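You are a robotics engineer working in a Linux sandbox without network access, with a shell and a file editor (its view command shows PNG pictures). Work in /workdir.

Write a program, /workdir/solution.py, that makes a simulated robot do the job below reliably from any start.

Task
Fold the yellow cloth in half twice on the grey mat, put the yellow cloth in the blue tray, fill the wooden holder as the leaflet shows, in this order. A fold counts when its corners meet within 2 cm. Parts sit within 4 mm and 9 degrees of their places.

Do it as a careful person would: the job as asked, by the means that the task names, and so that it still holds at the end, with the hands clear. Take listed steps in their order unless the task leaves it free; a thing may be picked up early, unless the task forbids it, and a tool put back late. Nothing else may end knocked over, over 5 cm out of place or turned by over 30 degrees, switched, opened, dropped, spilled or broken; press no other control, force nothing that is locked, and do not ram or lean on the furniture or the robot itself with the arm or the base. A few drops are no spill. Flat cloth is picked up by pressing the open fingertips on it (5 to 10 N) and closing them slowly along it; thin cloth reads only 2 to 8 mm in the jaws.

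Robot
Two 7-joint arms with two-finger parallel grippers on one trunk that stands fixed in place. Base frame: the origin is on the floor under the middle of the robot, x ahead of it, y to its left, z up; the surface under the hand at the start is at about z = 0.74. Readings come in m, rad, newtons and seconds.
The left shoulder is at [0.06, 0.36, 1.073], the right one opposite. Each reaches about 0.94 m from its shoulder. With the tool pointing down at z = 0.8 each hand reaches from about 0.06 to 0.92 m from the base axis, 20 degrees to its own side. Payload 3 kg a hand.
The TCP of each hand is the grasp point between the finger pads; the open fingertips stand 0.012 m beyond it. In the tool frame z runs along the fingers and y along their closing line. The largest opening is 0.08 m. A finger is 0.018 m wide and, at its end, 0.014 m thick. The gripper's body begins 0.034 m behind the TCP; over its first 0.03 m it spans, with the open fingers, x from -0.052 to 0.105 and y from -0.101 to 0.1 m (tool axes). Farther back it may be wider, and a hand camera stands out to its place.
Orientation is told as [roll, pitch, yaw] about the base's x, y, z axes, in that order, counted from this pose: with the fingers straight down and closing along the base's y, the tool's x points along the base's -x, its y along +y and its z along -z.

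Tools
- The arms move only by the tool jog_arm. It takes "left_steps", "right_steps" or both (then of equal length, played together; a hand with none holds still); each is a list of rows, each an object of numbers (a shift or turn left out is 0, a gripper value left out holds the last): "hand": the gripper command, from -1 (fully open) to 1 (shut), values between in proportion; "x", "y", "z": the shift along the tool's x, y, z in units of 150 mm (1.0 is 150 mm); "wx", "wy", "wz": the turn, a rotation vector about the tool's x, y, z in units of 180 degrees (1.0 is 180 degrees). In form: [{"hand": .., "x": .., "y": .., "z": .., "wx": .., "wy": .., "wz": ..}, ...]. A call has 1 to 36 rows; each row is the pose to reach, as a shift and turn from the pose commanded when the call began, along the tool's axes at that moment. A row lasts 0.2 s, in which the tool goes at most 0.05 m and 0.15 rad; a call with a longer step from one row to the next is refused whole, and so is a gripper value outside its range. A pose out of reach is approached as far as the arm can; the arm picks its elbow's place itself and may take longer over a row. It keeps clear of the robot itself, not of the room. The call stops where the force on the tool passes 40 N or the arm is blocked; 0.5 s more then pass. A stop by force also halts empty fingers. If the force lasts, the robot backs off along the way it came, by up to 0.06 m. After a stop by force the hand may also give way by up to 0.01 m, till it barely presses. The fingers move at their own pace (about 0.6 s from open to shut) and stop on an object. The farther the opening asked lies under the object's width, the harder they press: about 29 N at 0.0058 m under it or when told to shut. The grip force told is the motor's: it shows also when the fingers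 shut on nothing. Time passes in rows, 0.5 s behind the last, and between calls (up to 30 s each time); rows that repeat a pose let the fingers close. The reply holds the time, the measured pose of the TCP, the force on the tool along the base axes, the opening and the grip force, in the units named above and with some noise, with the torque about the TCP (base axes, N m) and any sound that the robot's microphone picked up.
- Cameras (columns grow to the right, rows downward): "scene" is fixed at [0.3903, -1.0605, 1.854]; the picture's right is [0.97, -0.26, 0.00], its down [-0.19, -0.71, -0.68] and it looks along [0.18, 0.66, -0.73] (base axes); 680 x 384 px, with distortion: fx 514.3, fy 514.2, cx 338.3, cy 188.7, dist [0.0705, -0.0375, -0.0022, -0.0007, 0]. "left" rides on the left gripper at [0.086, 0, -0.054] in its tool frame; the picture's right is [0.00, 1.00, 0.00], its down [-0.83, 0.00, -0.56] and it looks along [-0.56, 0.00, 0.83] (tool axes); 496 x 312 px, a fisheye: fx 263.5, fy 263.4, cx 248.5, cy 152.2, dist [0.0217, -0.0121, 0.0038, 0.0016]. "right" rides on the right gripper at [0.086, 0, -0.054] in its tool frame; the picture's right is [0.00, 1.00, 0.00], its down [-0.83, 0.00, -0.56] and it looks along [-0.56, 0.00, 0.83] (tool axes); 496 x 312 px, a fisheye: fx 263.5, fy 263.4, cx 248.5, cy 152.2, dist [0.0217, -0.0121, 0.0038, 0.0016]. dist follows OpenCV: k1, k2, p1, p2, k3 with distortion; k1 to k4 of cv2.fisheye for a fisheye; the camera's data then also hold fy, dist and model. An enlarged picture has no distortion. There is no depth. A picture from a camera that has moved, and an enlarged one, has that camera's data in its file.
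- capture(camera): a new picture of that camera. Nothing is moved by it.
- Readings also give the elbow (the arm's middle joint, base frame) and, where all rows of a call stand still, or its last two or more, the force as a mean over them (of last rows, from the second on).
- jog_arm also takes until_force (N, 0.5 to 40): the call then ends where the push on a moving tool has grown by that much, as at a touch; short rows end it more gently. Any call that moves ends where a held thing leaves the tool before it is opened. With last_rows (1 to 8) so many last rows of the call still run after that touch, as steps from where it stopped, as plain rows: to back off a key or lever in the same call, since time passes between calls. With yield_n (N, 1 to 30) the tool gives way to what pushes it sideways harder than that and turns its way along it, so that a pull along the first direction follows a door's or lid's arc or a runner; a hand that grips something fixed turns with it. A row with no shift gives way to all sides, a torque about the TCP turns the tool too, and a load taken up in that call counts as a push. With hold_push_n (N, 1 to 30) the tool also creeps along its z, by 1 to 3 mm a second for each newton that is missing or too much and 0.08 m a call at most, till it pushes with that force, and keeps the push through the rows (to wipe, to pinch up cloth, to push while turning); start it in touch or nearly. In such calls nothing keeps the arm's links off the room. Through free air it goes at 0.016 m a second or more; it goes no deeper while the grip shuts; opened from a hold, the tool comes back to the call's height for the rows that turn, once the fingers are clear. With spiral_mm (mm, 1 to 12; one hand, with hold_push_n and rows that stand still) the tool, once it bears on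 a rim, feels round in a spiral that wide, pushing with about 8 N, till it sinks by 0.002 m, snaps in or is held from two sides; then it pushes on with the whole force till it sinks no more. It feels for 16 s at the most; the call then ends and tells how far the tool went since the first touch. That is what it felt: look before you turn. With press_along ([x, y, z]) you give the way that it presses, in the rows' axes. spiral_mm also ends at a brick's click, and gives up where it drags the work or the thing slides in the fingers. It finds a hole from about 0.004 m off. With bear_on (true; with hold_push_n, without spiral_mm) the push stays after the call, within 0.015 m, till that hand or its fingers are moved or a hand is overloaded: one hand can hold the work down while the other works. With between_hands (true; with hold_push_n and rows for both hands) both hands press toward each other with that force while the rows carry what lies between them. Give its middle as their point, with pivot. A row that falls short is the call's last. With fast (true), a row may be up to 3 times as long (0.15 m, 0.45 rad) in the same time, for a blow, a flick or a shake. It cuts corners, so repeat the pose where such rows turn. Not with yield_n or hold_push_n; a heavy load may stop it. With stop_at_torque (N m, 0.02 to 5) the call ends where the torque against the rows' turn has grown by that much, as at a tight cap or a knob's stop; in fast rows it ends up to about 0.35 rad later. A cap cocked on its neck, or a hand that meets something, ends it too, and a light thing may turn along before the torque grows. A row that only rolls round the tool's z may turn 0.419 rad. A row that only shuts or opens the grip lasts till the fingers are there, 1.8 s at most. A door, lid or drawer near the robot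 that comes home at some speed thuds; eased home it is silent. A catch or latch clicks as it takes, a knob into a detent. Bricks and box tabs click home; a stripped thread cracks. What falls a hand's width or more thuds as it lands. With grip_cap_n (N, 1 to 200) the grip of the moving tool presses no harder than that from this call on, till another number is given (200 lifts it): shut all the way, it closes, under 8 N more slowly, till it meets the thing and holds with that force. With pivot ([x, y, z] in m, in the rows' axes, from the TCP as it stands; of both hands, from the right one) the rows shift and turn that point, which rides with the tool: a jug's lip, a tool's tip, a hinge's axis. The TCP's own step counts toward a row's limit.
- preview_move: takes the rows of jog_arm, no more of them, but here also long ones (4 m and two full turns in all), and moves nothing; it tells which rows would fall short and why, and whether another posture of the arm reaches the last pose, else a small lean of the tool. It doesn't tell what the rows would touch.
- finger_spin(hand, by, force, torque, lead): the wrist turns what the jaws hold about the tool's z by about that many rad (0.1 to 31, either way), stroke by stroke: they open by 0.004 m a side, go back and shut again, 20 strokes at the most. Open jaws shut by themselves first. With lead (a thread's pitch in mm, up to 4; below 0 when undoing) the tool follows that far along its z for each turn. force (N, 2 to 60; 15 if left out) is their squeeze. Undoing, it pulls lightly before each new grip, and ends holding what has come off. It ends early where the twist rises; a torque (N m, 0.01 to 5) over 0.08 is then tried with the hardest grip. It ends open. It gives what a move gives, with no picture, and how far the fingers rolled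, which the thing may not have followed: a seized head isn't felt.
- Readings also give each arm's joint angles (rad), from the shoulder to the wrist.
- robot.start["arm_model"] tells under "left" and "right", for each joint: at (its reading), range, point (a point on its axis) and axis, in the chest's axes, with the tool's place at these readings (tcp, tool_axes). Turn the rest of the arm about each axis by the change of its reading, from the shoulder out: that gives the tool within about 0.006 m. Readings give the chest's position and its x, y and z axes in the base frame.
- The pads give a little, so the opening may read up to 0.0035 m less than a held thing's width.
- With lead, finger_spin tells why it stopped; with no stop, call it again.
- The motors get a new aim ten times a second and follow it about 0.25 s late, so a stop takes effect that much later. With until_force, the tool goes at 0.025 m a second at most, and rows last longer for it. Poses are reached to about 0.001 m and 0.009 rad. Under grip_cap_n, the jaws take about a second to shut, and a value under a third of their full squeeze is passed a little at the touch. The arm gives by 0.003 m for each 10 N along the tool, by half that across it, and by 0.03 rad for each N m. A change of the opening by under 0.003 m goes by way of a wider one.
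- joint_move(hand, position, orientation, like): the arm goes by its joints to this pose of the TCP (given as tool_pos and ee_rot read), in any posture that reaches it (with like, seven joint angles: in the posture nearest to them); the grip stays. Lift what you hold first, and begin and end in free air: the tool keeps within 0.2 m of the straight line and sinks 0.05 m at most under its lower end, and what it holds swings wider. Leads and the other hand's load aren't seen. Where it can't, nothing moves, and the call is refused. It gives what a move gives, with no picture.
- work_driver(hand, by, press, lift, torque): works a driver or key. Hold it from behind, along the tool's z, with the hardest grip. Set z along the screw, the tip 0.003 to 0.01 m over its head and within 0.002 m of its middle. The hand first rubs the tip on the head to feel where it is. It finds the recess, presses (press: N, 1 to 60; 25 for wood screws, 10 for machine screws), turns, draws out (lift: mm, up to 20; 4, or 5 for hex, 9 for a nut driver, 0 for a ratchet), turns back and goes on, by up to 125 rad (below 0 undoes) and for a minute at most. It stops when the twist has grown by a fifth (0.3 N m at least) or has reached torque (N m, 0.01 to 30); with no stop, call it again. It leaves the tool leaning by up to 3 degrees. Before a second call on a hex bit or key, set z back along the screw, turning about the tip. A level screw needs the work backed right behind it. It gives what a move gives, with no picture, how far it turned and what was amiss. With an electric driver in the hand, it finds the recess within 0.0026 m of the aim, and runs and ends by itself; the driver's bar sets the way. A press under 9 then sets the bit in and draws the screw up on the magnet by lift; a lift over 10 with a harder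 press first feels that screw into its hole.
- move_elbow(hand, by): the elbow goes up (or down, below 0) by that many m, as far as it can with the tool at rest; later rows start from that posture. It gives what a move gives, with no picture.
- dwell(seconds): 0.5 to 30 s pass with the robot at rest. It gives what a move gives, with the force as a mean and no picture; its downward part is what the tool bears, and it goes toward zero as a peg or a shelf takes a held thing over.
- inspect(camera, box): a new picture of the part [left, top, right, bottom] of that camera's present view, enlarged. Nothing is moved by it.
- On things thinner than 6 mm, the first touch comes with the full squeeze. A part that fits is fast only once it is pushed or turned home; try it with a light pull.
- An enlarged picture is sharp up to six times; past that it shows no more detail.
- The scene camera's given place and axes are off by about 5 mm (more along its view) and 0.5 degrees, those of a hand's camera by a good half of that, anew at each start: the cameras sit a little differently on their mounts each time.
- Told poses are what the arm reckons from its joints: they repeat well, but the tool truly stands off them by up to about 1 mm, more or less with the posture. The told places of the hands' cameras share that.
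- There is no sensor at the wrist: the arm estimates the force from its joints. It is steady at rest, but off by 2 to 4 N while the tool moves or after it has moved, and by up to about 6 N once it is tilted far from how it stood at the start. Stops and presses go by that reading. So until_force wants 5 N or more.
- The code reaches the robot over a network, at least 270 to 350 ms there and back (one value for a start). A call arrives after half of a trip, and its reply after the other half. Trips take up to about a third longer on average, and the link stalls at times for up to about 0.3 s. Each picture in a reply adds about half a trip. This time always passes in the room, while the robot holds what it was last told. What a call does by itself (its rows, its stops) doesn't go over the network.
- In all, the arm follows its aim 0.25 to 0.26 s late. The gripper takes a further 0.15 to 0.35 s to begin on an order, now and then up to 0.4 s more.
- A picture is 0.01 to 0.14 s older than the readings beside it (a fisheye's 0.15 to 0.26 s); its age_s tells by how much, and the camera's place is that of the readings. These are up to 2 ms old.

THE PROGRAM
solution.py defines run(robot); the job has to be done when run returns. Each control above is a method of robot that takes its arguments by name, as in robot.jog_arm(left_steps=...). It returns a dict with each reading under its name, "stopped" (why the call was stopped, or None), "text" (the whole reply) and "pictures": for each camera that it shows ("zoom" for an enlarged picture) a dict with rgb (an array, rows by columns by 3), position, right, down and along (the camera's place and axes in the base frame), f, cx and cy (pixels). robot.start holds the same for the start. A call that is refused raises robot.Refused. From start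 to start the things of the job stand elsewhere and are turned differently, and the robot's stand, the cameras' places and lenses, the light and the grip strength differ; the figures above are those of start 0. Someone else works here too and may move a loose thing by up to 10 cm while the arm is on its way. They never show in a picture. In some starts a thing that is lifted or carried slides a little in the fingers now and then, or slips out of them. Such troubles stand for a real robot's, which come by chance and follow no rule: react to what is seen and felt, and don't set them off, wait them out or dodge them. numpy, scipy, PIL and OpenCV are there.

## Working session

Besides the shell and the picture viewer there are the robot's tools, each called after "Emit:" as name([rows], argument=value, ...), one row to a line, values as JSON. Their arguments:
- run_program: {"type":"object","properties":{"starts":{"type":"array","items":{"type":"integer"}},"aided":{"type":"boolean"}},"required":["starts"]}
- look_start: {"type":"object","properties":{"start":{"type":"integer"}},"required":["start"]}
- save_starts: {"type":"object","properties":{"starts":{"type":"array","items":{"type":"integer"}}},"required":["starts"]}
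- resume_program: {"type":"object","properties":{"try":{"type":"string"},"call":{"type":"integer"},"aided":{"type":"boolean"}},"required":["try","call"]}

Start 0 reads:
t: 0.0
left_tool_pos: [0.4791, 0.0725, 1.0471]
left_ee_rot: [0.002, 0.0, -0.002]
left_ft_force: [0.0, 0.0, 0.0]
left_torque: [0.0, 0.0, 0.0]
left_width: 0.0799
left_grip_force: 0.1
left_joint angles: [-0.154, -0.122, 0.738, 2.239, 0.098, 0.997, 0.527]
left_elbow: [0.0899, 0.3079, 1.3941]
right_tool_pos: [0.4732, -0.2739, 0.9871]
right_ee_rot: [0.0, 0.0, 0.0]
right_ft_force: [0.0, 0.0, 0.0]
right_torque: [0.0, 0.0, 0.0]
right_width: 0.0799
right_grip_force: 0.0
right_joint angles: [0.112, -0.258, 0.096, 2.59, 0.033, 0.81, 0.182]
right_elbow: [0.0581, -0.3521, 1.399]
chest position: [-0.0001, 0.0001, 1.0731]
chest axes: [[1.0, -0.0002, 0.0], [0.0002, 1.0, 0.0], [0.0, 0.0, 1.0]]
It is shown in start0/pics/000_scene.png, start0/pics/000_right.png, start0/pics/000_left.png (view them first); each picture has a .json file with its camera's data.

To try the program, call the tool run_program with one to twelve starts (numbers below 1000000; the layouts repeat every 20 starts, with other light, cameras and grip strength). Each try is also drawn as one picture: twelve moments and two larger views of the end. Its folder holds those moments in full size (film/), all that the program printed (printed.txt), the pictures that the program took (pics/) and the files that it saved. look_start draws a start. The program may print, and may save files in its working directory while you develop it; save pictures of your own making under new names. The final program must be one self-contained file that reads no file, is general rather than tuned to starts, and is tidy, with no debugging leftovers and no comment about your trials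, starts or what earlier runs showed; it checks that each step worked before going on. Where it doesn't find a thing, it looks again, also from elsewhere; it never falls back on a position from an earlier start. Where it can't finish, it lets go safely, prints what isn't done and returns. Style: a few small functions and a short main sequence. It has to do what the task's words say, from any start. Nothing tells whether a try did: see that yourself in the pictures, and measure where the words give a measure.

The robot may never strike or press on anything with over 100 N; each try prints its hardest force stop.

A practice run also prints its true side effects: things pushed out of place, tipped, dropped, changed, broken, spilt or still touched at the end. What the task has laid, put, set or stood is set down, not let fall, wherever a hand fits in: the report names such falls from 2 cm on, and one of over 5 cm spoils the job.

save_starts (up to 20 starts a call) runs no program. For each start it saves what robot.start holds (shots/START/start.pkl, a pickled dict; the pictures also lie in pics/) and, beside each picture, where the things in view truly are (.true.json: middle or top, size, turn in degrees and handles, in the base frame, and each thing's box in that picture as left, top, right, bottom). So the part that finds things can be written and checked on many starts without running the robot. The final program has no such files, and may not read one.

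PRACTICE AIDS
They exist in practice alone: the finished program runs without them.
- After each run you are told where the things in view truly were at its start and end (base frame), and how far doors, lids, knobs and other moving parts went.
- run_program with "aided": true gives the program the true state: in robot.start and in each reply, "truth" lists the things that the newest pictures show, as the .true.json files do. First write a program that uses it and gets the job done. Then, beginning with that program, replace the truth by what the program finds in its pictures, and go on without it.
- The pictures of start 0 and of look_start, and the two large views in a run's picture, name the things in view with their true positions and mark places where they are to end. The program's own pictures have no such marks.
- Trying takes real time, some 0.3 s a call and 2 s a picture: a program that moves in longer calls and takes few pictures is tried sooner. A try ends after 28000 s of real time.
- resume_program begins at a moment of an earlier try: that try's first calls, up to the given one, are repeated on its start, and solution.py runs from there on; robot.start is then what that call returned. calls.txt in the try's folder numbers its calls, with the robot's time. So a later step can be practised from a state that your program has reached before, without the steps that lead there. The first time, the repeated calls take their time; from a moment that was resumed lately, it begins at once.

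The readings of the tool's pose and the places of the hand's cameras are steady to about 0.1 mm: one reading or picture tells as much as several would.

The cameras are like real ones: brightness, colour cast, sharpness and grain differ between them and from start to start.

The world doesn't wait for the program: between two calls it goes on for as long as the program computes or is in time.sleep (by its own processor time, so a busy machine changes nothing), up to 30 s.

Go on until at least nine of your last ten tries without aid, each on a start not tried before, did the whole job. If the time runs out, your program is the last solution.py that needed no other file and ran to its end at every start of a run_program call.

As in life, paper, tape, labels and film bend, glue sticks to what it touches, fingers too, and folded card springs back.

```bash
cd /workdir; ls -laR . | head -50; cat start0/pics/*.json; nproc; free -g; python3 -V
```

```text
.:
total 16
drwxr-xr-x  4 agent agent 4096 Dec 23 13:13 .
drwxr-xr-x 22 root  root  4096 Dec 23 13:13 ..
drwxr-xr-x  2 agent agent 4096 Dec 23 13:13 pics
drwxr-xr-x  3 agent agent 4096 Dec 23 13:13 start0

./pics:
total 8
drwxr-xr-x 2 agent agent 4096 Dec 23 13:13 .
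drwxr-xr-x 4 agent agent 4096 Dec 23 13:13 ..

./start0:
total 12
drwxr-xr-x 3 agent agent 4096 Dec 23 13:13 .
drwxr-xr-x 4 agent agent 4096 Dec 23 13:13 ..
drwxr-xr-x 2 agent agent 4096 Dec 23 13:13 pics

./start0/pics:
total 800
drwxr-xr-x 2 agent agent   4096 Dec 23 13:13 .
drwxr-xr-x 3 agent agent   4096 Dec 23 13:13 ..
-rw-r--r-- 1 agent agent    271 Jan  1  1970 000_left.json
-rw-r--r-- 1 agent agent 222548 Jan  1  1970 000_left.png
-rw-r--r-- 1 agent agent    272 Jan  1  1970 000_right.json
-rw-r--r-- 1 agent agent 186539 Jan  1  1970 000_right.png
-rw-r--r-- 1 agent agent    277 Jan  1  1970 000_scene.json
-rw-r--r-- 1 agent agent 381240 Jan  1  1970 000_scene.png
{"position": [0.3933, 0.0731, 1.1017], "right": [0.0018, 1.0, 0.0022], "down": [0.8264, -0.0027, 0.5632], "along": [0.5632, 0.0008, -0.8264], "f": 263.5, "cx": 248.5, "cy": 152.2, "fy": 263.4, "dist": [0.0217, -0.0121, 0.0038, 0.0016], "model": "fisheye", "age_s": 0.243}{"position": [0.3873, -0.2734, 1.041], "right": [0.0012, 1.0, 0.0008], "down": [0.8269, -0.0015, 0.5623], "along": [0.5623, -0.0001, -0.8269], "f": 263.5, "cx": 248.5, "cy": 152.2, "fy": 263.4, "dist": [0.0217, -0.0121, 0.0038, 0.0016], "model": "fisheye", "age_s": 0.182}{"position": [0.3903, -1.0605, 1.854], "right": [0.9654, -0.2608, 0.0], "down": [-0.191, -0.7069, -0.6811], "along": [0.1776, 0.6575, -0.7322], "f": 514.3, "cx": 338.3, "cy": 188.7, "fy": 514.2, "dist": [0.0705, -0.0375, -0.0022, -0.0007, 0], "model": "radial", "age_s": 0.139}2
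               total        used        free      shared  buff/cache   available
Mem:               3           0           3           0           0           3
Swap:              0           0           0
Python 3.13.15
```

View /workdir/start0/pics/000_scene.png

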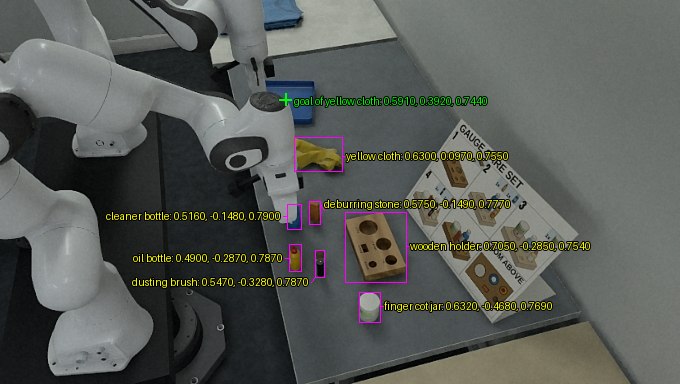

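View /workdir/start0/pics/000_right.png

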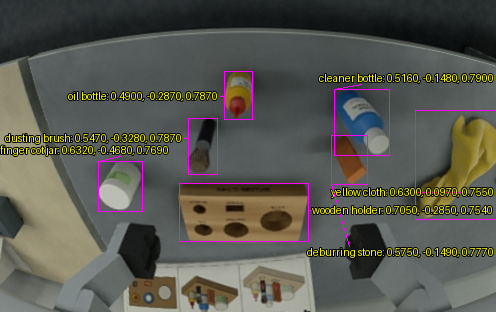

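View /workdir/start0/pics/000_left.png

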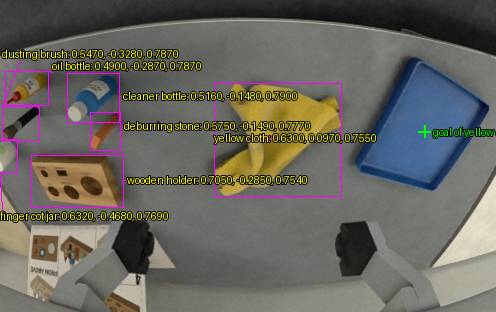

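Emit:
save_starts(starts=[0,1,2,3,4,5,6,7,8,9,10,11,12,13,14,15,16,17,18,19])

```text
shots/0: start.pkl, pics/000_scene.true.json, pics/000_right.true.json, pics/000_left.true.json
shots/1: start.pkl, pics/000_scene.true.json, pics/000_right.true.json, pics/000_left.true.json
shots/2: start.pkl, pics/000_scene.true.json, pics/000_right.true.json, pics/000_left.true.json
shots/3: start.pkl, pics/000_scene.true.json, pics/000_right.true.json, pics/000_left.true.json
shots/4: start.pkl, pics/000_scene.true.json, pics/000_right.true.json, pics/000_left.true.json
shots/5: start.pkl, pics/000_scene.true.json, pics/000_right.true.json, pics/000_left.true.json
shots/6: start.pkl, pics/000_scene.true.json, pics/000_right.true.json, pics/000_left.true.json
shots/7: start.pkl, pics/000_scene.true.json, pics/000_right.true.json, pics/000_left.true.json
shots/8: start.pkl, pics/000_scene.true.json, pics/000_right.true.json, pics/000_left.true.json
shots/9: start.pkl, pics/000_scene.true.json, pics/000_right.true.json, pics/000_left.true.json
shots/10: start.pkl, pics/000_scene.true.json, pics/000_right.true.json, pics/000_left.true.json
shots/11: start.pkl, pics/000_scene.true.json, pics/000_right.true.json, pics/000_left.true.json
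shots/12: start.pkl, pics/000_scene.true.json, pics/000_right.true.json, pics/000_left.true.json
shots/13: start.pkl, pics/000_scene.true.json, pics/000_right.true.json, pics/000_left.true.json
shots/14: start.pkl, pics/000_scene.true.json, pics/000_right.true.json, pics/000_left.true.json
shots/15: start.pkl, pics/000_scene.true.json, pics/000_right.true.json, pics/000_left.true.json
shots/16: start.pkl, pics/000_scene.true.json, pics/000_right.true.json, pics/000_left.true.json
shots/17: start.pkl, pics/000_scene.true.json, pics/000_right.true.json, pics/000_left.true.json
shots/18: start.pkl, pics/000_scene.true.json, pics/000_right.true.json, pics/000_left.true.json
shots/19: start.pkl, pics/000_scene.true.json, pics/000_right.true.json, pics/000_left.true.json
```

```bash
cd /workdir; ls -R shots/0; cat shots/0/pics/000_scene.true.json; echo; python3 -c "
import pickle
d=pickle.load(open('shots/0/start.pkl','rb'))
for k,v in d.items():
    if k=='pictures':
        for c,p in v.items(): print(c,{a:(b if a!='rgb' else b.shape) for a,b in p.items()})
    else: print(k,':',v)
"; pip list 2>/dev/null; which gcc g++ cc clang
```

```text
shots/0:
pics
start.pkl

shots/0/pics:
000_left.json
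000_left.png
000_left.true.json
000_right.json
000_right.png
000_right.true.json
000_scene.json
000_scene.png
000_scene.true.json
{"time_s": 0.0, "things": [{"name": "yellow cloth", "centre": [0.63, 0.097, 0.755], "corners": [[0.705, 0.104, 0.756], [0.538, 0.202, 0.755], [0.52, 0.056, 0.741], [0.698, 0.026, 0.768]], "top_z": 0.788, "own_corners": [[0.652, 0.12, 0.741], [0.682, 0.06, 0.741], [0.52, 0.056, 0.741], [0.588, 0.225, 0.743]], "lies_open": 0.27, "box": [294, 137, 342, 171]}, {"name": "grey mat", "top": [0.78, 0.045, 0.74], "size": [1.26, 0.68], "yaw": -90.0}, {"name": "cloth tray", "top": [0.591, 0.392, 0.744], "size": [0.209, 0.209], "yaw": -106.0}, {"name": "finger cot jar", "centre": [0.632, -0.468, 0.769], "size": [0.05, 0.05, 0.058], "yaw": -78.0, "tilt": 0, "foot_top_z": [0.74, 0.798], "box": [359, 292, 380, 322]}, {"name": "cleaner bottle", "centre": [0.516, -0.148, 0.79], "size": [0.038, 0.038, 0.1], "yaw": -97.0, "tilt": 0, "foot_top_z": [0.74, 0.84], "box": [287, 204, 301, 229]}, {"name": "oil bottle", "centre": [0.49, -0.287, 0.787], "size": [0.028, 0.028, 0.094], "yaw": -133.0, "tilt": 0, "foot_top_z": [0.74, 0.834], "box": [289, 244, 301, 271]}, {"name": "dusting brush", "centre": [0.547, -0.328, 0.787], "size": [0.023, 0.023, 0.094], "yaw": -91.0, "tilt": 0, "foot_top_z": [0.74, 0.834], "box": [315, 250, 324, 277]}, {"name": "deburring stone", "centre": [0.575, -0.149, 0.777], "size": [0.025, 0.012, 0.075], "yaw": -40.0, "tilt": 0, "foot_top_z": [0.74, 0.815], "box": [309, 201, 320, 224]}, {"name": "wooden holder", "centre": [0.705, -0.285, 0.754], "size": [0.19, 0.11, 0.028], "yaw": -90.0, "tilt": 0, "foot_top_z": [0.74, 0.768], "box": [345, 212, 406, 282]}]}
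stopped : None
text : t: 0.0
left_tool_pos: [0.4791, 0.0725, 1.0471]
left_ee_rot: [0.002, 0.0, -0.002]
left_ft_force: [0.0, 0.0, 0.0]
left_torque: [0.0, 0.0, 0.0]
left_width: 0.0799
left_grip_force: 0.1
left_joint angles: [-0.154, -0.122, 0.738, 2.239, 0.098, 0.997, 0.527]
left_elbow: [0.0899, 0.3079, 1.3941]
right_tool_pos: [0.4732, -0.2739, 0.9871]
right_ee_rot: [0.0, 0.0, 0.0]
right_ft_force: [0.0, 0.0, 0.0]
right_torque: [0.0, 0.0, 0.0]
right_width: 0.0799
right_grip_force: 0.0
right_joint angles: [0.112, -0.258, 0.096, 2.59, 0.033, 0.81, 0.182]
right_elbow: [0.0581, -0.3521, 1.399]
chest position: [-0.0001, 0.0001, 1.0731]
chest axes: [[1.0, -0.0002, 0.0], [0.0002, 1.0, 0.0], [0.0, 0.0, 1.0]]
t : 0.0
left_tool_pos : [0.4791, 0.0725, 1.0471]
left_ee_rot : [0.002, 0.0, -0.002]
left_ft_force : [0.0, 0.0, 0.0]
left_torque : [0.0, 0.0, 0.0]
left_width : 0.0799
left_grip_force : 0.1
left_joint angles : [-0.154, -0.122, 0.738, 2.239, 0.098, 0.997, 0.527]
left_elbow : [0.0899, 0.3079, 1.3941]
right_tool_pos : [0.4732, -0.2739, 0.9871]
right_ee_rot : [0.0, 0.0, 0.0]
right_ft_force : [0.0, 0.0, 0.0]
right_torque : [0.0, 0.0, 0.0]
right_width : 0.0799
right_grip_force : 0.0
right_joint angles : [0.112, -0.258, 0.096, 2.59, 0.033, 0.81, 0.182]
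right_elbow : [0.0581, -0.3521, 1.399]
chest position : [-0.0001, 0.0001, 1.0731]
chest axes : [[1.0, -0.0002, 0.0], [0.0002, 1.0, 0.0], [0.0, 0.0, 1.0]]
scene {'position': array([ 0.3903, -1.0605,  1.854 ]), 'right': array([ 0.9654, -0.2608,  0.    ]), 'down': array([-0.191 , -0.7069, -0.6811]), 'along': array([ 0.1776,  0.6575, -0.7322]), 'f': 514.3, 'cx': 338.3, 'cy': 188.7, 'fy': 514.2, 'dist': array([ 0.0705, -0.0375, -0.0022, -0.0007,  0.    ]), 'model': 'radial', 'age_s': 0.139, 'rgb': (384, 680, 3)}
right {'position': array([ 0.3873, -0.2734,  1.041 ]), 'right': array([1.2e-03, 1.0e+00, 8.0e-04]), 'down': array([ 0.8269, -0.0015,  0.5623]), 'along': array([ 5.623e-01, -1.000e-04, -8.269e-01]), 'f': 263.5, 'cx': 248.5, 'cy': 152.2, 'fy': 263.4, 'dist': array([ 0.0217, -0.0121,  0.0038,  0.0016]), 'model': 'fisheye', 'age_s': 0.182, 'rgb': (312, 496, 3)}
left {'position': array([0.3933, 0.0731, 1.1017]), 'right': array([0.0018, 1.    , 0.0022]), 'down': array([ 0.8264, -0.0027,  0.5632]), 'along': array([ 5.632e-01,  8.000e-04, -8.264e-01]), 'f': 263.5, 'cx': 248.5, 'cy': 152.2, 'fy': 263.4, 'dist': array([ 0.0217, -0.0121,  0.0038,  0.0016]), 'model': 'fisheye', 'age_s': 0.243, 'rgb': (312, 496, 3)}
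arm_model : {'left': {'at': [-0.15324, -0.12287, 0.73793, 2.23891, 0.09687, 0.99606, 0.52691], 'range': [[-2.86234, 2.86234], [-1.72788, 1.72788], [-2.86234, 2.86234], [0.10472, 3.03687], [-2.86234, 2.86234], [-0.57596, 3.12414], [-3.64774, 2.07694]], 'point': [[0.06, 0.36, 0.0], [0.06, 0.36, 0.0], [0.0217, 0.3541, 0.3136], [0.0901, 0.3085, 0.3211], [0.4031, 0.1169, 0.1812], [0.4031, 0.1169, 0.1812], [0.4791, 0.0726, 0.0742]], 'axis': [[0.0, 0.0, -1.0], [-0.1526, 0.9883, 0.0], [0.1211, 0.0187, -0.9925], [0.5469, 0.8331, 0.0824], [-0.7252, 0.4223, 0.5438], [0.5039, 0.8638, 0.0012], [-0.0005, -0.0011, 1.0]], 'slides': [False, False, False, False, False, False, False], 'tcp': [0.4792, 0.0727, -0.0258], 'tool_axes': [[-1.0, 0.0013, -0.0005], [0.0013, 1.0, 0.0011], [0.0005, 0.0011, -1.0]]}, 'right': {'at': [0.11135, -0.25761, 0.09547, 2.58955, 0.03351, 0.80948, 0.18099], 'range': [[-2.86234, 2.86234], [-1.72788, 1.72788], [-2.86234, 2.86234], [0.10472, 3.03687], [-2.86234, 2.86234], [-0.57596, 3.12414], [-3.64774, 2.07694]], 'point': [[0.06, -0.36, 0.0], [0.06, -0.36, 0.0], [-0.02, -0.3689, 0.3056], [0.058, -0.3523, 0.3265], [0.3868, -0.2895, 0.121], [0.3868, -0.2895, 0.121], [0.4733, -0.2737, 0.014]], 'axis': [[0.0, 0.0, 1.0], [-0.1111, 0.9938, 0.0], [-0.2532, -0.0283, 0.967], [-0.2022, 0.9791, -0.0243], [0.7117, 0.1298, -0.6904], [-0.1796, 0.9837, -0.0001], [-0.0007, -0.0002, -1.0]], 'slides': [False, False, False, False, False, False, False], 'tcp': [0.4733, -0.2738, -0.086], 'tool_axes': [[-1.0, 0.0005, 0.0007], [0.0005, 1.0, -0.0002], [-0.0007, -0.0002, -1.0]]}}which: no gcc in (/usr/local/sbin:/usr/local/bin:/usr/sbin:/usr/bin:/sbin:/bin)
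which: no g++ in (/usr/local/sbin:/usr/local/bin:/usr/sbin:/usr/bin:/sbin:/bin)
which: no cc in (/usr/local/sbin:/usr/local/bin:/usr/sbin:/usr/bin:/sbin:/bin)
which: no clang in (/usr/local/sbin:/usr/local/bin:/usr/sbin:/usr/bin:/sbin:/bin)
```

```bash
cd /workdir; mkdir -p v; cat > mont.py <<'E'
import sys,cv2,numpy as np
def mont(ims,cols,scale=1.0,labels=None):
    ims=[cv2.resize(i,None,fx=scale,fy=scale,interpolation=cv2.INTER_AREA if scale<1 else cv2.INTER_CUBIC) for i in ims]
    h=max(i.shape[0] for i in ims); w=max(i.shape[1] for i in ims)
    rows=(len(ims)+cols-1)//cols
    o=np.zeros((rows*h,cols*w,3),np.uint8)
    for k,i in enumerate(ims):
        if i.ndim==2: i=cv2.cvtColor(i,cv2.COLOR_GRAY2BGR)
        i=i.copy()
        if labels: cv2.putText(i,str(labels[k]),(4,16),0,0.55,(0,0,255),2)
        o[k//cols*h:k//cols*h+i.shape[0],k%cols*w:k%cols*w+i.shape[1]]=i
    return o
if __name__=='__main__':
    out,cols,scale=sys.argv[1],int(sys.argv[2]),float(sys.argv[3])
    fs=sys.argv[4:]
    cv2.imwrite(out,mont([cv2.imread(f) for f in fs],cols,scale,[ '/'.join([f.split('/')[-3] if f.count('/')>1 else '',f.split('/')[-1][:-4]]) for f in fs]))
E
python3 mont.py v/a.png 3 0.95 shots/{0..8}/pics/000_scene.png;python3 mont.py v/b.png 3 0.95 shots/{9..19}/pics/000_scene.png
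```

```text
(no output)
```

View /workdir/v/a.png

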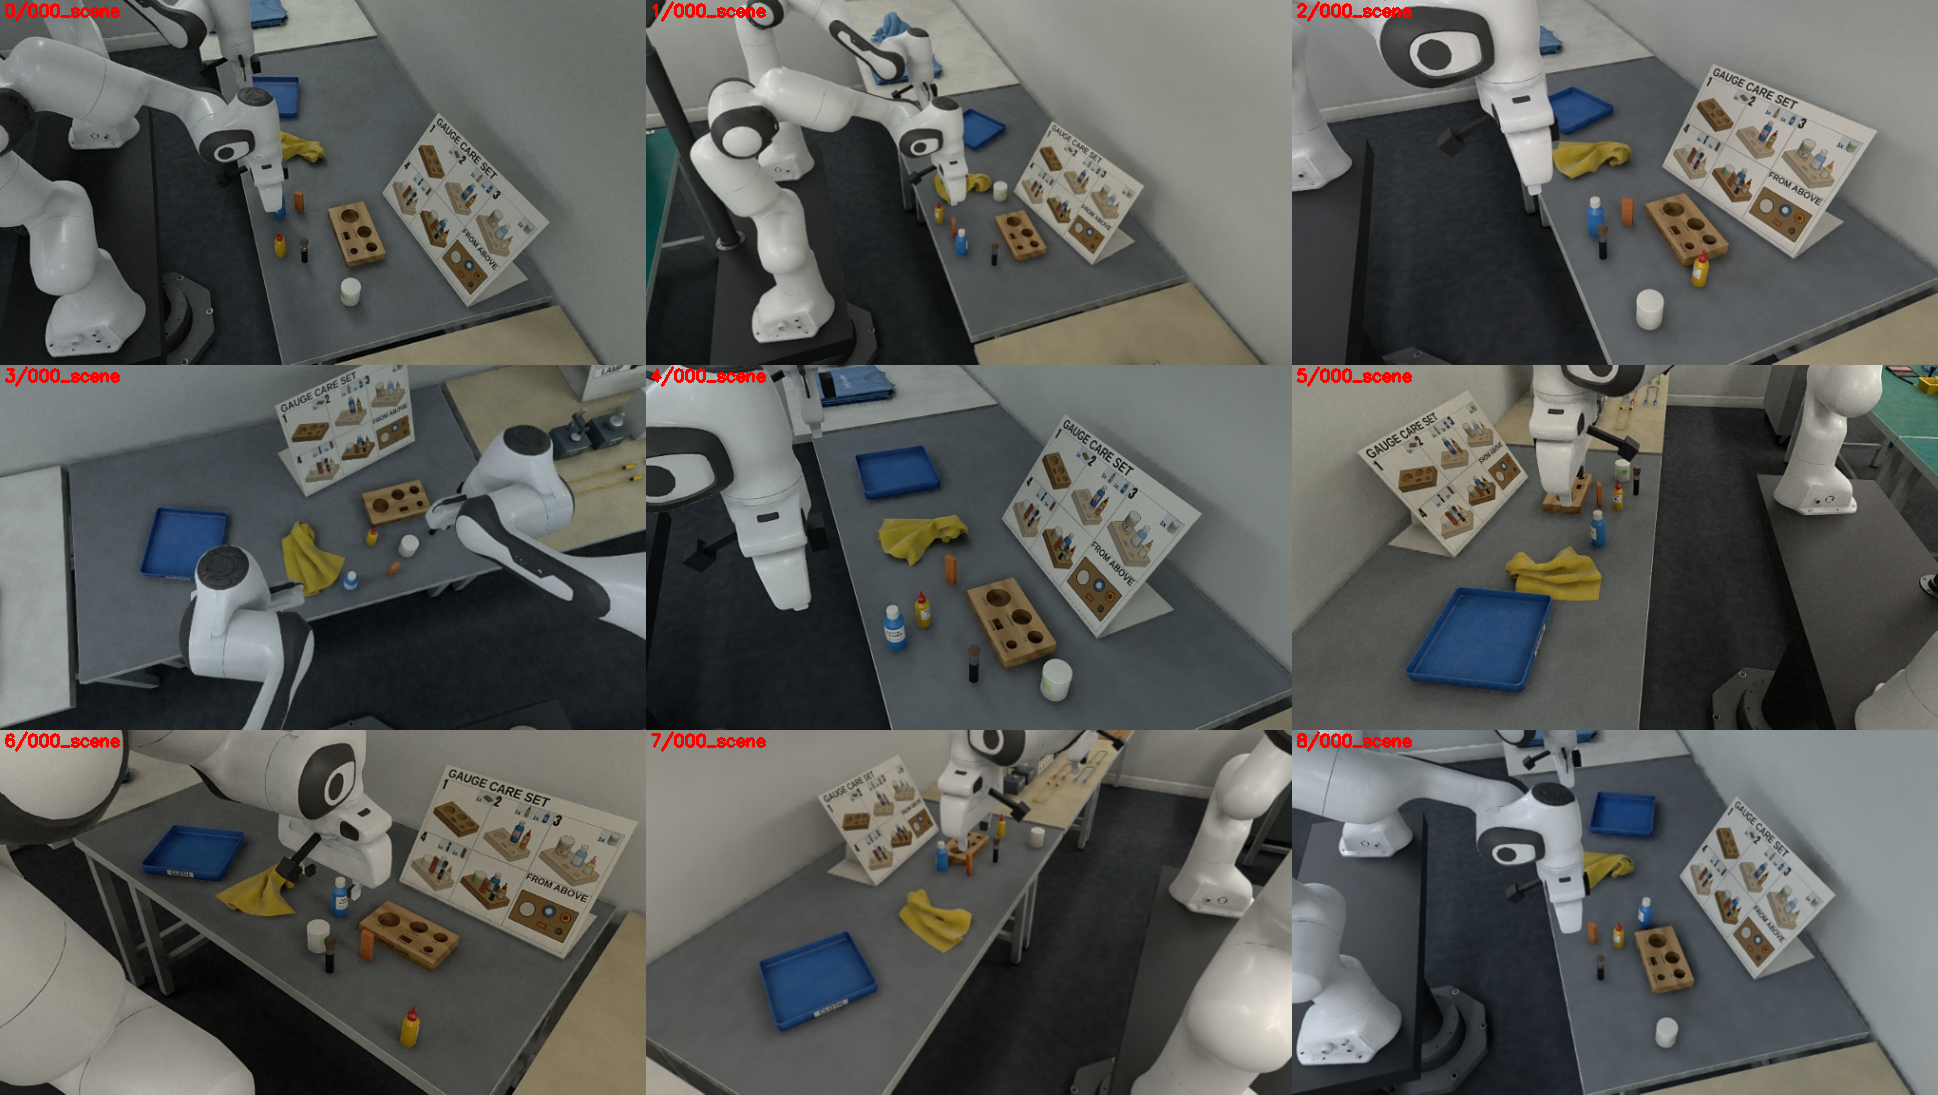

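View /workdir/v/b.png

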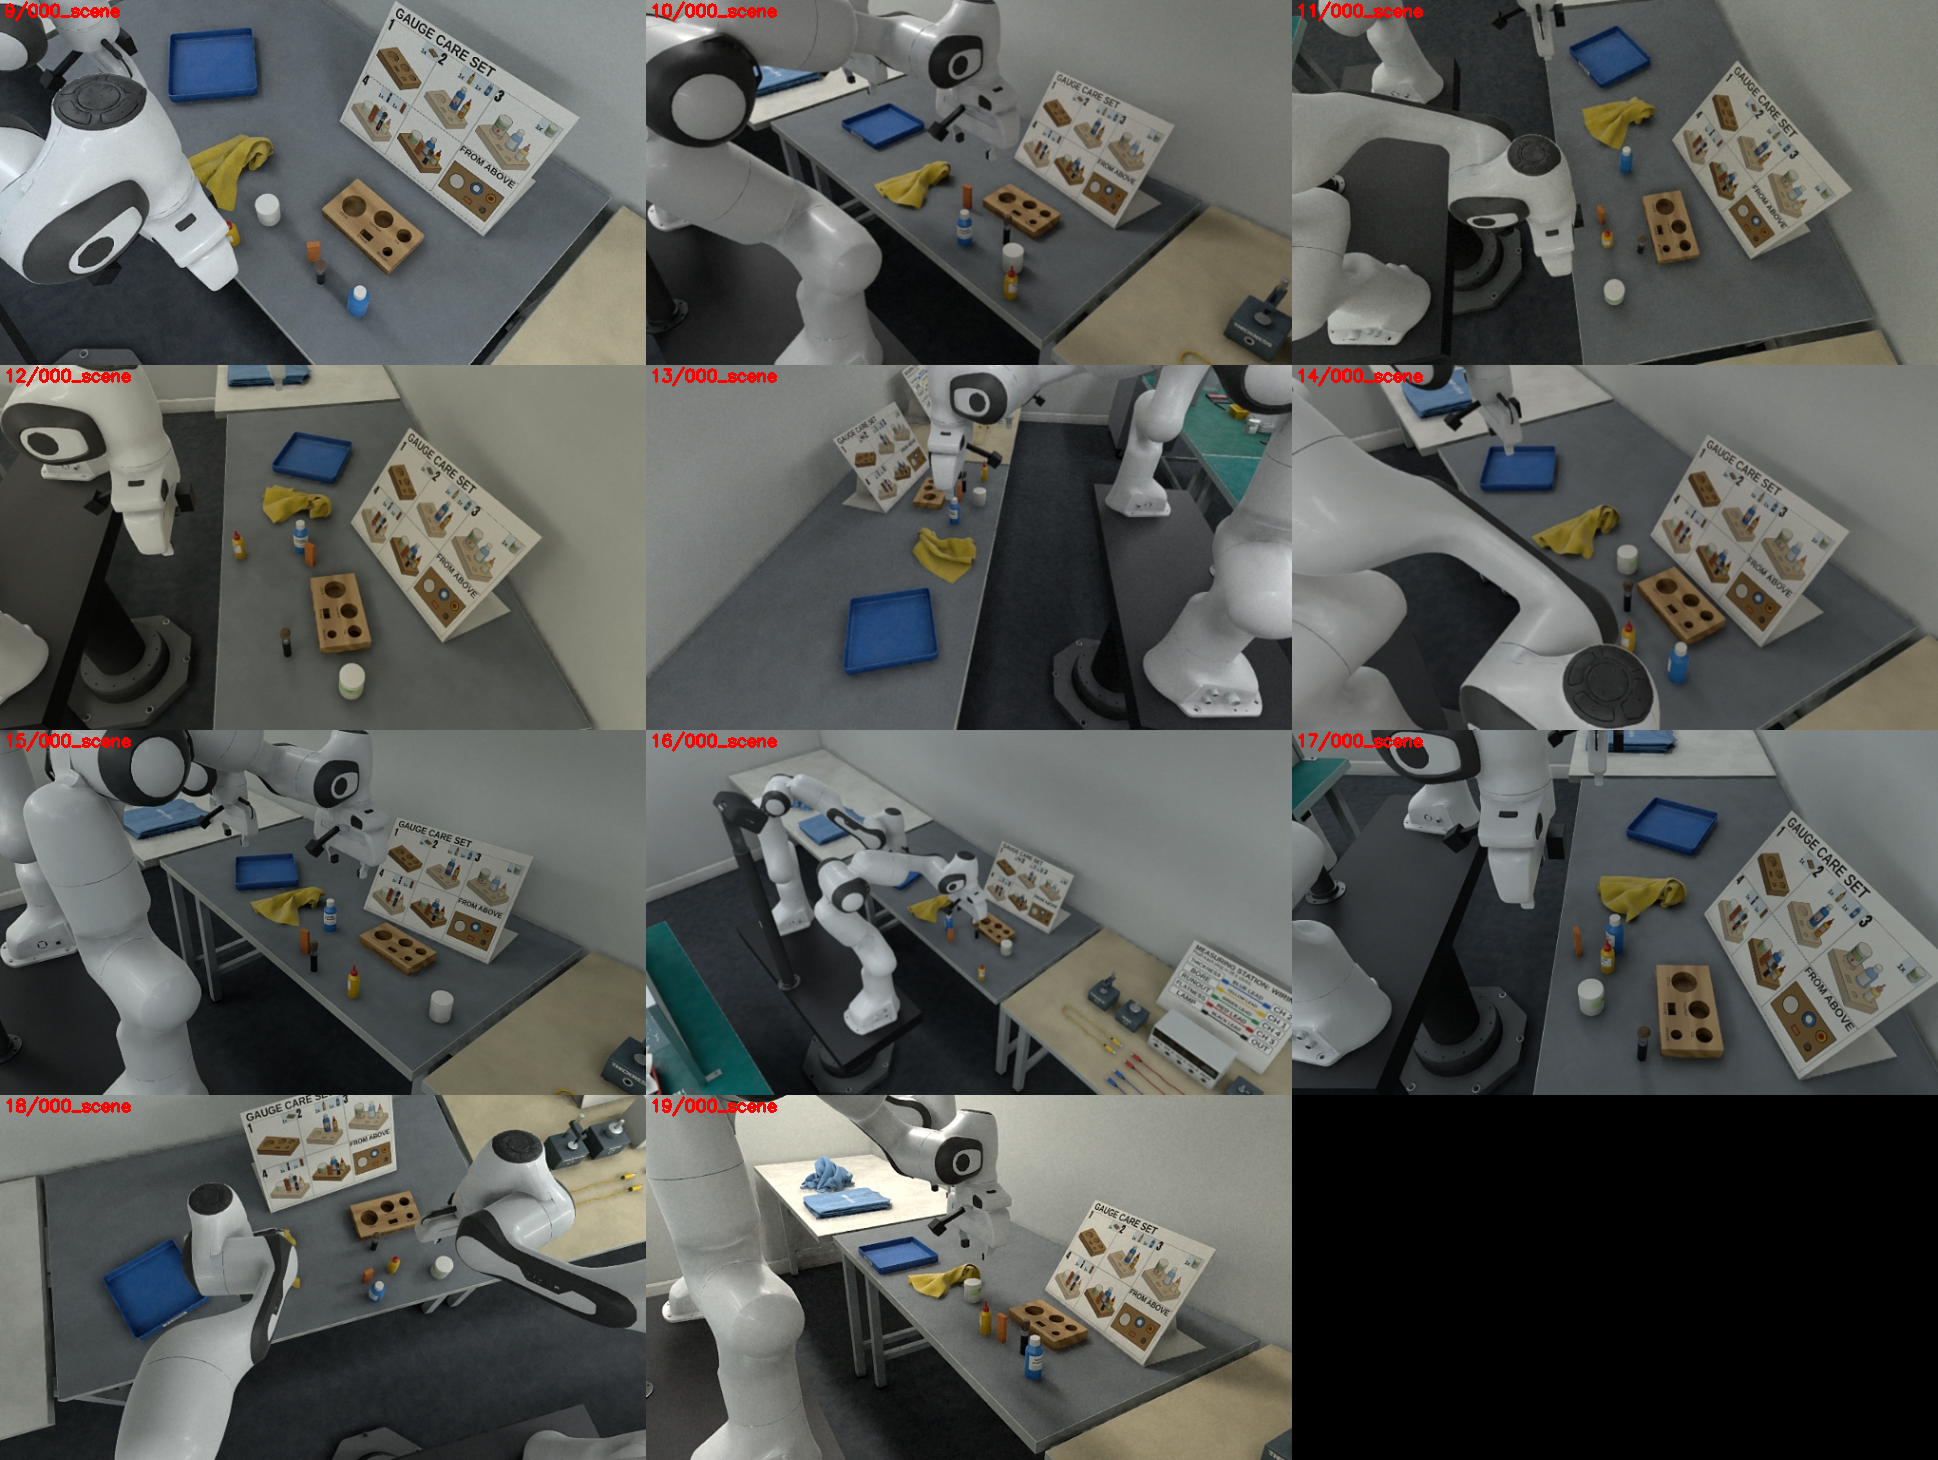

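```bash
cd /workdir; python3 -c "
import pickle,json
for s in range(20):
    d=pickle.load(open(f'shots/{s}/start.pkl','rb'))
    T={}
    for c in ['scene','left','right']:
        for t in json.load(open(f'shots/{s}/pics/000_{c}.true.json'))['things']: T[t['name']]=t
    print('==',s,'L',d['left_tool_pos'],d['left_ee_rot'],'R',d['right_tool_pos'],'chest',d['chest position'], 'f',d['pictures']['left']['f'],d['pictures']['right']['f'],d['pictures']['left']['rgb'].shape)
    c=T.pop('yellow cloth'); print('  cloth',c['centre'],c['own_corners'],c['top_z'],c['lies_open'])
    print('  ','; '.join(n.split()[0]+' '+str(t.get('centre',t.get('top')))+' '+str(t['yaw'])+(' '+str(t['size']) if n in('grey mat','cloth tray') else '') for n,t in T.items()))
"; python3 -c "
import numpy,scipy,cv2,PIL;print(numpy.__version__,scipy.__version__,cv2.__version__)
import pkgutil;print([m.name for m in pkgutil.iter_modules() if 'site-packages' in str(m.module_finder)])"
```

```text
== 0 L [0.4791, 0.0725, 1.0471] [0.002, 0.0, -0.002] R [0.4732, -0.2739, 0.9871] chest [-0.0001, 0.0001, 1.0731] f 263.5 263.5 (312, 496, 3)
  cloth [0.63, 0.097, 0.755] [[0.652, 0.12, 0.741], [0.682, 0.06, 0.741], [0.52, 0.056, 0.741], [0.588, 0.225, 0.743]] 0.788 0.27
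   grey [0.78, 0.045, 0.74] -90.0 [1.26, 0.68]; cloth [0.591, 0.392, 0.744] -106.0 [0.209, 0.209]; finger [0.632, -0.468, 0.769] -78.0; cleaner [0.516, -0.148, 0.79] -97.0; oil [0.49, -0.287, 0.787] -133.0; dusting [0.547, -0.328, 0.787] -91.0; deburring [0.575, -0.149, 0.777] -40.0; wooden [0.705, -0.285, 0.754] -90.0
== 1 L [0.5546, 0.1829, 1.0192] [0.0, 0.0, 0.0] R [0.5039, -0.3155, 1.0471] chest [-0.0001, -0.0, 1.073] f 263.5 263.5 (312, 496, 3)
  cloth [0.671, 0.027, 0.755] [[0.684, 0.049, 0.741], [0.73, -0.003, 0.741], [0.573, -0.042, 0.741], [0.593, 0.153, 0.741]] 0.799 0.33
   grey [0.83, 0.045, 0.74] -90.0 [1.26, 0.68]; cloth [0.809, 0.371, 0.744] -60.0 [0.209, 0.209]; finger [0.766, -0.073, 0.769] 50.0; cleaner [0.549, -0.289, 0.79] 106.0; oil [0.519, -0.123, 0.787] -96.0; dusting [0.633, -0.369, 0.787] -100.0; deburring [0.546, -0.211, 0.777] -104.0; wooden [0.755, -0.285, 0.754] -90.0; blue [0.809, 0.371, 0.754] -60.0
== 2 L [0.5176, 0.1218, 1.0929] [0.0, -0.001, -0.002] R [0.5127, -0.2962, 1.0628] chest [0.0, -0.0002, 1.0729] f 263.5 263.5 (312, 496, 3)
  cloth [0.775, 0.117, 0.758] [[0.789, 0.141, 0.745], [0.832, 0.084, 0.741], [0.676, 0.083, 0.741], [0.699, 0.249, 0.742]] 0.799 0.34
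   grey [0.93, 0.095, 0.74] -90.0 [1.26, 0.68]; cloth [0.784, 0.411, 0.744] -67.0 [0.209, 0.209]; finger [0.678, -0.414, 0.769] 155.0; cleaner [0.667, -0.159, 0.79] 149.0; oil [0.81, -0.374, 0.787] -108.0; dusting [0.653, -0.237, 0.787] -105.0; deburring [0.745, -0.16, 0.777] -38.0
== 3 L [0.5007, 0.1788, 1.0701] [0.002, -0.001, -0.002] R [0.585, -0.3143, 1.0573] chest [-0.0, 0.0001, 1.0731] f 263.5 263.5 (312, 496, 3)
  cloth [0.722, 0.027, 0.757] [[0.718, 0.045, 0.741], [0.781, 0.016, 0.741], [0.678, -0.082, 0.741], [0.595, 0.093, 0.742]] 0.801 0.31
   grey [0.88, 0.045, 0.74] -90.0 [1.26, 0.68]; cloth [0.845, 0.363, 0.744] -110.0 [0.209, 0.209]; finger [0.654, -0.267, 0.769] 81.0; cleaner [0.592, -0.069, 0.79] -98.0; oil [0.709, -0.173, 0.787] 44.0; dusting [0.686, -0.36, 0.787] -86.0; deburring [0.594, -0.198, 0.777] -65.0; wooden [0.805, -0.285, 0.754] -90.0
== 4 L [0.5823, 0.1341, 1.066] [0.0, 0.0, 0.0] R [0.504, -0.2659, 1.0339] chest [0.0001, -0.0002, 1.073] f 263.5 263.5 (312, 496, 3)
  cloth [0.791, 0.09, 0.76] [[0.798, 0.121, 0.743], [0.859, 0.069, 0.741], [0.714, 0.002, 0.741], [0.701, 0.204, 0.741]] 0.8 0.32
   grey [0.93, 0.095, 0.74] -90.0 [1.26, 0.68]; cloth [0.787, 0.4, 0.744] -93.0 [0.209, 0.209]; finger [0.867, -0.399, 0.769] -125.0; cleaner [0.632, -0.199, 0.79] -25.0; oil [0.695, -0.168, 0.787] 44.0; dusting [0.741, -0.327, 0.787] -81.0; deburring [0.787, -0.079, 0.777] -64.0; wooden [0.855, -0.235, 0.754] -90.0
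== 5 L [0.6233, 0.1576, 1.0514] [0.0, 0.0, 0.0] R [0.5833, -0.3369, 1.0388] chest [0.0, 0.0, 1.073] f 263.5 263.5 (312, 496, 3)
  cloth [0.725, 0.081, 0.757] [[0.713, 0.114, 0.745], [0.777, 0.083, 0.741], [0.685, -0.024, 0.741], [0.592, 0.135, 0.742]] 0.798 0.3
   grey [0.83, 0.045, 0.74] -90.0 [1.26, 0.68]; cloth [0.794, 0.265, 0.744] -90.0 [0.209, 0.209]; finger [0.604, -0.414, 0.769] -152.0; cleaner [0.625, -0.064, 0.79] 98.0; oil [0.596, -0.239, 0.787] 154.0; dusting [0.55, -0.321, 0.787] -109.0; deburring [0.652, -0.243, 0.777] -70.0; wooden [0.755, -0.285, 0.754] -90.0; blue [0.794, 0.265, 0.754] -90.0
== 6 L [0.6298, 0.1221, 1.0468] [0.001, 0.0, 0.0] R [0.4639, -0.2619, 1.0211] chest [-0.0001, -0.0, 1.073] f 263.5 263.5 (312, 496, 3)
  cloth [0.64, 0.079, 0.758] [[0.64, 0.116, 0.741], [0.697, 0.065, 0.741], [0.604, -0.036, 0.741], [0.52, 0.16, 0.741]] 0.802 0.31
   grey [0.78, 0.045, 0.74] -90.0 [1.26, 0.68]; cloth [0.605, 0.341, 0.744] -59.0 [0.209, 0.209]; finger [0.555, -0.152, 0.769] 34.0; cleaner [0.673, -0.114, 0.79] -2.0; oil [0.476, -0.438, 0.787] 72.0; dusting [0.515, -0.22, 0.787] -96.0; deburring [0.593, -0.254, 0.777] -91.0; wooden [0.705, -0.285, 0.754] -90.0; blue [0.605, 0.341, 0.754] -59.0
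== 7 L [0.5454, 0.171, 1.0776] [-0.002, 0.0, 0.002] R [0.4659, -0.3477, 1.074] chest [0.0, 0.0001, 1.073] f 263.5 263.5 (312, 496, 3)
  cloth [0.714, 0.106, 0.758] [[0.72, 0.129, 0.743], [0.766, 0.077, 0.741], [0.625, 0.044, 0.741], [0.611, 0.206, 0.742]] 0.799 0.29
   grey [0.88, 0.045, 0.74] -90.0 [1.26, 0.68]; cloth [0.828, 0.415, 0.744] -122.0 [0.209, 0.209]; finger [0.589, -0.444, 0.769] 74.0; cleaner [0.813, -0.14, 0.79] 68.0; oil [0.731, -0.443, 0.787] 56.0; dusting [0.674, -0.264, 0.787] -123.0; deburring [0.719, -0.153, 0.777] -35.0
== 8 L [0.6354, 0.1669, 1.0147] [0.0, 0.0, 0.0] R [0.5503, -0.3879, 1.0719] chest [-0.0, -0.0001, 1.073] f 263.5 263.5 (312, 496, 3)
  cloth [0.729, 0.059, 0.759] [[0.727, 0.076, 0.741], [0.78, 0.031, 0.741], [0.643, -0.009, 0.741], [0.636, 0.174, 0.742]] 0.801 0.32
   grey [0.88, -0.005, 0.74] -90.0 [1.26, 0.68]; cloth [0.856, 0.309, 0.744] -110.0 [0.209, 0.209]; finger [0.745, -0.555, 0.769] 74.0; cleaner [0.795, -0.193, 0.79] -109.0; oil [0.703, -0.25, 0.787] -80.0; dusting [0.63, -0.351, 0.787] -70.0; deburring [0.635, -0.225, 0.777] -59.0; blue [0.856, 0.309, 0.754] -110.0; wooden [0.805, -0.335, 0.754] -90.0
== 9 L [0.5853, 0.1302, 0.9945] [0.0, -0.002, 0.0] R [0.4745, -0.2706, 1.0893] chest [-0.0001, -0.0, 1.0729] f 263.5 263.5 (312, 496, 3)
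  cloth [0.693, -0.011, 0.757] [[0.691, 0.01, 0.741], [0.748, -0.035, 0.741], [0.619, -0.102, 0.741], [0.586, 0.082, 0.741]] 0.8 0.3
   grey [0.88, -0.005, 0.74] -90.0 [1.26, 0.68]; cloth [0.846, 0.258, 0.744] -127.0 [0.209, 0.209]; finger [0.668, -0.166, 0.769] 146.0; cleaner [0.66, -0.432, 0.79] 107.0; oil [0.577, -0.156, 0.787] -97.0; dusting [0.647, -0.345, 0.787] -59.0; deburring [0.67, -0.302, 0.777] -38.0; blue [0.846, 0.258, 0.754] -127.0
== 10 L [0.4073, 0.0499, 1.0912] [0.002, 0.0, -0.002] R [0.4175, -0.3488, 1.091] chest [-0.0001, 0.0001, 1.0729] f 263.5 263.5 (312, 496, 3)
  cloth [0.545, 0.014, 0.757] [[0.543, 0.035, 0.741], [0.598, 0.002, 0.741], [0.456, -0.066, 0.741], [0.435, 0.106, 0.741]] 0.796 0.31
   grey [0.73, 0.045, 0.74] -90.0 [1.26, 0.68]; cloth [0.653, 0.371, 0.744] -89.0 [0.209, 0.209]; finger [0.489, -0.409, 0.769] -170.0; cleaner [0.465, -0.264, 0.79] -43.0; oil [0.421, -0.466, 0.787] 9.0; dusting [0.538, -0.341, 0.787] -114.0; deburring [0.567, -0.164, 0.777] -81.0; wooden [0.655, -0.285, 0.754] -90.0
== 11 L [0.5044, 0.1123, 1.0762] [0.0, 0.002, 0.0] R [0.4765, -0.3534, 0.9906] chest [-0.0, 0.0001, 1.0729] f 263.5 263.5 (312, 496, 3)
  cloth [0.706, 0.113, 0.756] [[0.694, 0.14, 0.742], [0.77, 0.111, 0.741], [0.669, -0.006, 0.741], [0.577, 0.174, 0.742]] 0.795 0.33
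   grey [0.83, 0.045, 0.74] -90.0 [1.26, 0.68]; cloth [0.708, 0.39, 0.744] -66.0 [0.209, 0.209]; finger [0.576, -0.437, 0.769] -43.0; cleaner [0.676, -0.075, 0.79] -157.0; oil [0.582, -0.301, 0.787] -56.0; dusting [0.665, -0.337, 0.787] -80.0; deburring [0.578, -0.233, 0.777] -74.0; wooden [0.755, -0.285, 0.754] -90.0
== 12 L [0.6735, 0.1606, 1.0843] [0.0, 0.0, 0.0] R [0.4564, -0.3196, 1.0481] chest [0.0001, -0.0, 1.0729] f 263.5 263.5 (312, 496, 3)
  cloth [0.711, 0.052, 0.759] [[0.722, 0.07, 0.743], [0.762, 0.008, 0.741], [0.62, -0.003, 0.741], [0.635, 0.169, 0.742]] 0.8 0.27
   grey [0.83, -0.005, 0.74] -90.0 [1.26, 0.68]; cloth [0.773, 0.286, 0.744] -117.0 [0.209, 0.209]; finger [0.751, -0.512, 0.769] -23.0; cleaner [0.692, -0.118, 0.79] -15.0; oil [0.53, -0.118, 0.787] -54.0; dusting [0.63, -0.419, 0.787] -73.0; deburring [0.709, -0.173, 0.777] -43.0; blue [0.773, 0.286, 0.754] -117.0; wooden [0.755, -0.335, 0.754] -90.0
== 13 L [0.6103, 0.1661, 1.0713] [0.0, 0.0, 0.0] R [0.5231, -0.327, 1.0477] chest [-0.0001, -0.0001, 1.073] f 263.5 263.5 (312, 496, 3)
  cloth [0.697, 0.046, 0.755] [[0.72, 0.073, 0.741], [0.754, 0.01, 0.741], [0.593, -0.029, 0.741], [0.623, 0.179, 0.741]] 0.792 0.35
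   grey [0.88, 0.045, 0.74] -90.0 [1.26, 0.68]; cloth [0.738, 0.367, 0.744] -68.0 [0.209, 0.209]; finger [0.614, -0.264, 0.769] 45.0; cleaner [0.683, -0.125, 0.79] 150.0; oil [0.623, -0.446, 0.787] 80.0; dusting [0.69, -0.34, 0.787] -122.0; deburring [0.694, -0.272, 0.777] -91.0; blue [0.738, 0.367, 0.754] -68.0; wooden [0.805, -0.285, 0.754] -90.0
== 14 L [0.4783, 0.0812, 1.0405] [0.0, 0.0, 0.0] R [0.2925, -0.7095, 0.9967] chest [-0.0, -0.0001, 1.0731] f 263.5 263.5 (312, 496, 3)
  cloth [0.652, 0.016, 0.756] [[0.652, 0.034, 0.741], [0.718, 0.004, 0.741], [0.604, -0.085, 0.741], [0.513, 0.068, 0.742]] 0.799 0.29
   grey [0.78, -0.005, 0.74] -90.0 [1.26, 0.68]; cloth [0.613, 0.374, 0.744] -119.0 [0.209, 0.209]; finger [0.672, -0.162, 0.769] 56.0; cleaner [0.592, -0.477, 0.79] -169.0; oil [0.543, -0.37, 0.787] -104.0; dusting [0.599, -0.278, 0.787] -119.0; deburring [0.494, -0.225, 0.777] -92.0; blue [0.613, 0.374, 0.754] -119.0
== 15 L [0.5255, 0.1503, 1.002] [0.0, 0.0, 0.0] R [0.5604, -0.2878, 1.0727] chest [-0.0001, -0.0001, 1.0729] f 263.5 263.5 (312, 496, 3)
  cloth [0.681, 0.092, 0.758] [[0.69, 0.122, 0.741], [0.765, 0.071, 0.741], [0.619, -0.011, 0.741], [0.578, 0.2, 0.742]] 0.798 0.32
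   grey [0.83, 0.045, 0.74] -90.0 [1.26, 0.68]; cloth [0.727, 0.331, 0.744] -121.0 [0.209, 0.209]; finger [0.65, -0.524, 0.769] 171.0; cleaner [0.683, -0.083, 0.79] -46.0; oil [0.541, -0.344, 0.787] -150.0; dusting [0.525, -0.208, 0.787] -92.0; deburring [0.555, -0.129, 0.777] -72.0; blue [0.727, 0.331, 0.754] -121.0; wooden [0.755, -0.285, 0.754] -90.0
== 16 L [0.4792, 0.0754, 1.0097] [0.0, 0.0, 0.0] R [0.4525, -0.4291, 1.0603] chest [-0.0001, 0.0001, 1.0729] f 263.5 263.5 (312, 496, 3)
  cloth [0.607, -0.014, 0.756] [[0.604, 0.008, 0.741], [0.661, -0.028, 0.741], [0.534, -0.109, 0.741], [0.497, 0.073, 0.742]] 0.793 0.29
   grey [0.78, -0.005, 0.74] -90.0 [1.26, 0.68]; cloth [0.63, 0.327, 0.744] -78.0 [0.209, 0.209]; finger [0.653, -0.475, 0.769] 14.0; cleaner [0.552, -0.192, 0.79] -171.0; oil [0.464, -0.518, 0.787] 0.0; dusting [0.614, -0.318, 0.787] -117.0; deburring [0.51, -0.255, 0.777] -47.0; blue [0.63, 0.327, 0.754] -78.0; wooden [0.705, -0.335, 0.754] -90.0
== 17 L [0.5258, 0.0939, 1.0389] [0.0, 0.0, 0.0] R [0.446, -0.3285, 1.075] chest [0.0, 0.0001, 1.073] f 263.5 263.5 (312, 496, 3)
  cloth [0.644, 0.007, 0.756] [[0.649, 0.033, 0.741], [0.706, -0.012, 0.741], [0.589, -0.092, 0.741], [0.523, 0.083, 0.743]] 0.799 0.3
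   grey [0.78, -0.005, 0.74] -90.0 [1.26, 0.68]; cloth [0.73, 0.315, 0.744] -117.0 [0.209, 0.209]; finger [0.519, -0.325, 0.769] 79.0; cleaner [0.563, -0.173, 0.79] -77.0; oil [0.549, -0.232, 0.787] -41.0; dusting [0.616, -0.432, 0.787] -69.0; deburring [0.483, -0.187, 0.777] -75.0; wooden [0.705, -0.335, 0.754] -90.0; blue [0.73, 0.315, 0.754] -117.0
== 18 L [0.6531, 0.2389, 1.0047] [-0.002, 0.0, 0.002] R [0.5745, -0.2193, 1.0665] chest [-0.0001, 0.0, 1.073] f 263.5 263.5 (312, 496, 3)
  cloth [0.757, 0.172, 0.754] [[0.777, 0.193, 0.741], [0.814, 0.129, 0.741], [0.657, 0.121, 0.741], [0.689, 0.303, 0.742]] 0.791 0.3
   grey [0.88, 0.145, 0.74] -90.0 [1.26, 0.68]; cloth [0.76, 0.504, 0.744] -71.0 [0.209, 0.209]; finger [0.597, -0.279, 0.769] 160.0; cleaner [0.575, -0.078, 0.79] -180.0; oil [0.641, -0.151, 0.787] 21.0; dusting [0.718, -0.121, 0.787] -102.0; deburring [0.627, -0.069, 0.777] -82.0; blue [0.76, 0.504, 0.754] -71.0; wooden [0.805, -0.185, 0.754] -90.0
== 19 L [0.6638, 0.1589, 1.0294] [-0.002, 0.0, 0.0] R [0.5353, -0.2364, 1.0102] chest [-0.0, 0.0, 1.073] f 263.5 263.5 (312, 496, 3)
  cloth [0.671, 0.134, 0.756] [[0.673, 0.147, 0.741], [0.726, 0.101, 0.741], [0.581, 0.062, 0.741], [0.579, 0.25, 0.742]] 0.799 0.31
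   grey [0.83, 0.095, 0.74] -90.0 [1.26, 0.68]; cloth [0.609, 0.399, 0.744] -90.0 [0.209, 0.209]; finger [0.673, 0.001, 0.769] 28.0; cleaner [0.599, -0.38, 0.79] 5.0; oil [0.605, -0.175, 0.787] -165.0; dusting [0.632, -0.301, 0.787] -110.0; deburring [0.619, -0.227, 0.777] -85.0; wooden [0.755, -0.235, 0.754] -90.0; blue [0.609, 0.399, 0.754] -90.0
2.3.5 1.16.1 4.12.0
['OpenGL', 'PIL', 'absl', 'etils', 'fsspec', 'glfw', 'importlib_resources', 'mujoco', 'numpy', 'scipy', 'typing_extensions', 'zipp']
```

```bash
cd /workdir; python3 mont.py v/a.png 4 1 shots/{0..19}/pics/000_left.png
```

```text
(no output)
```

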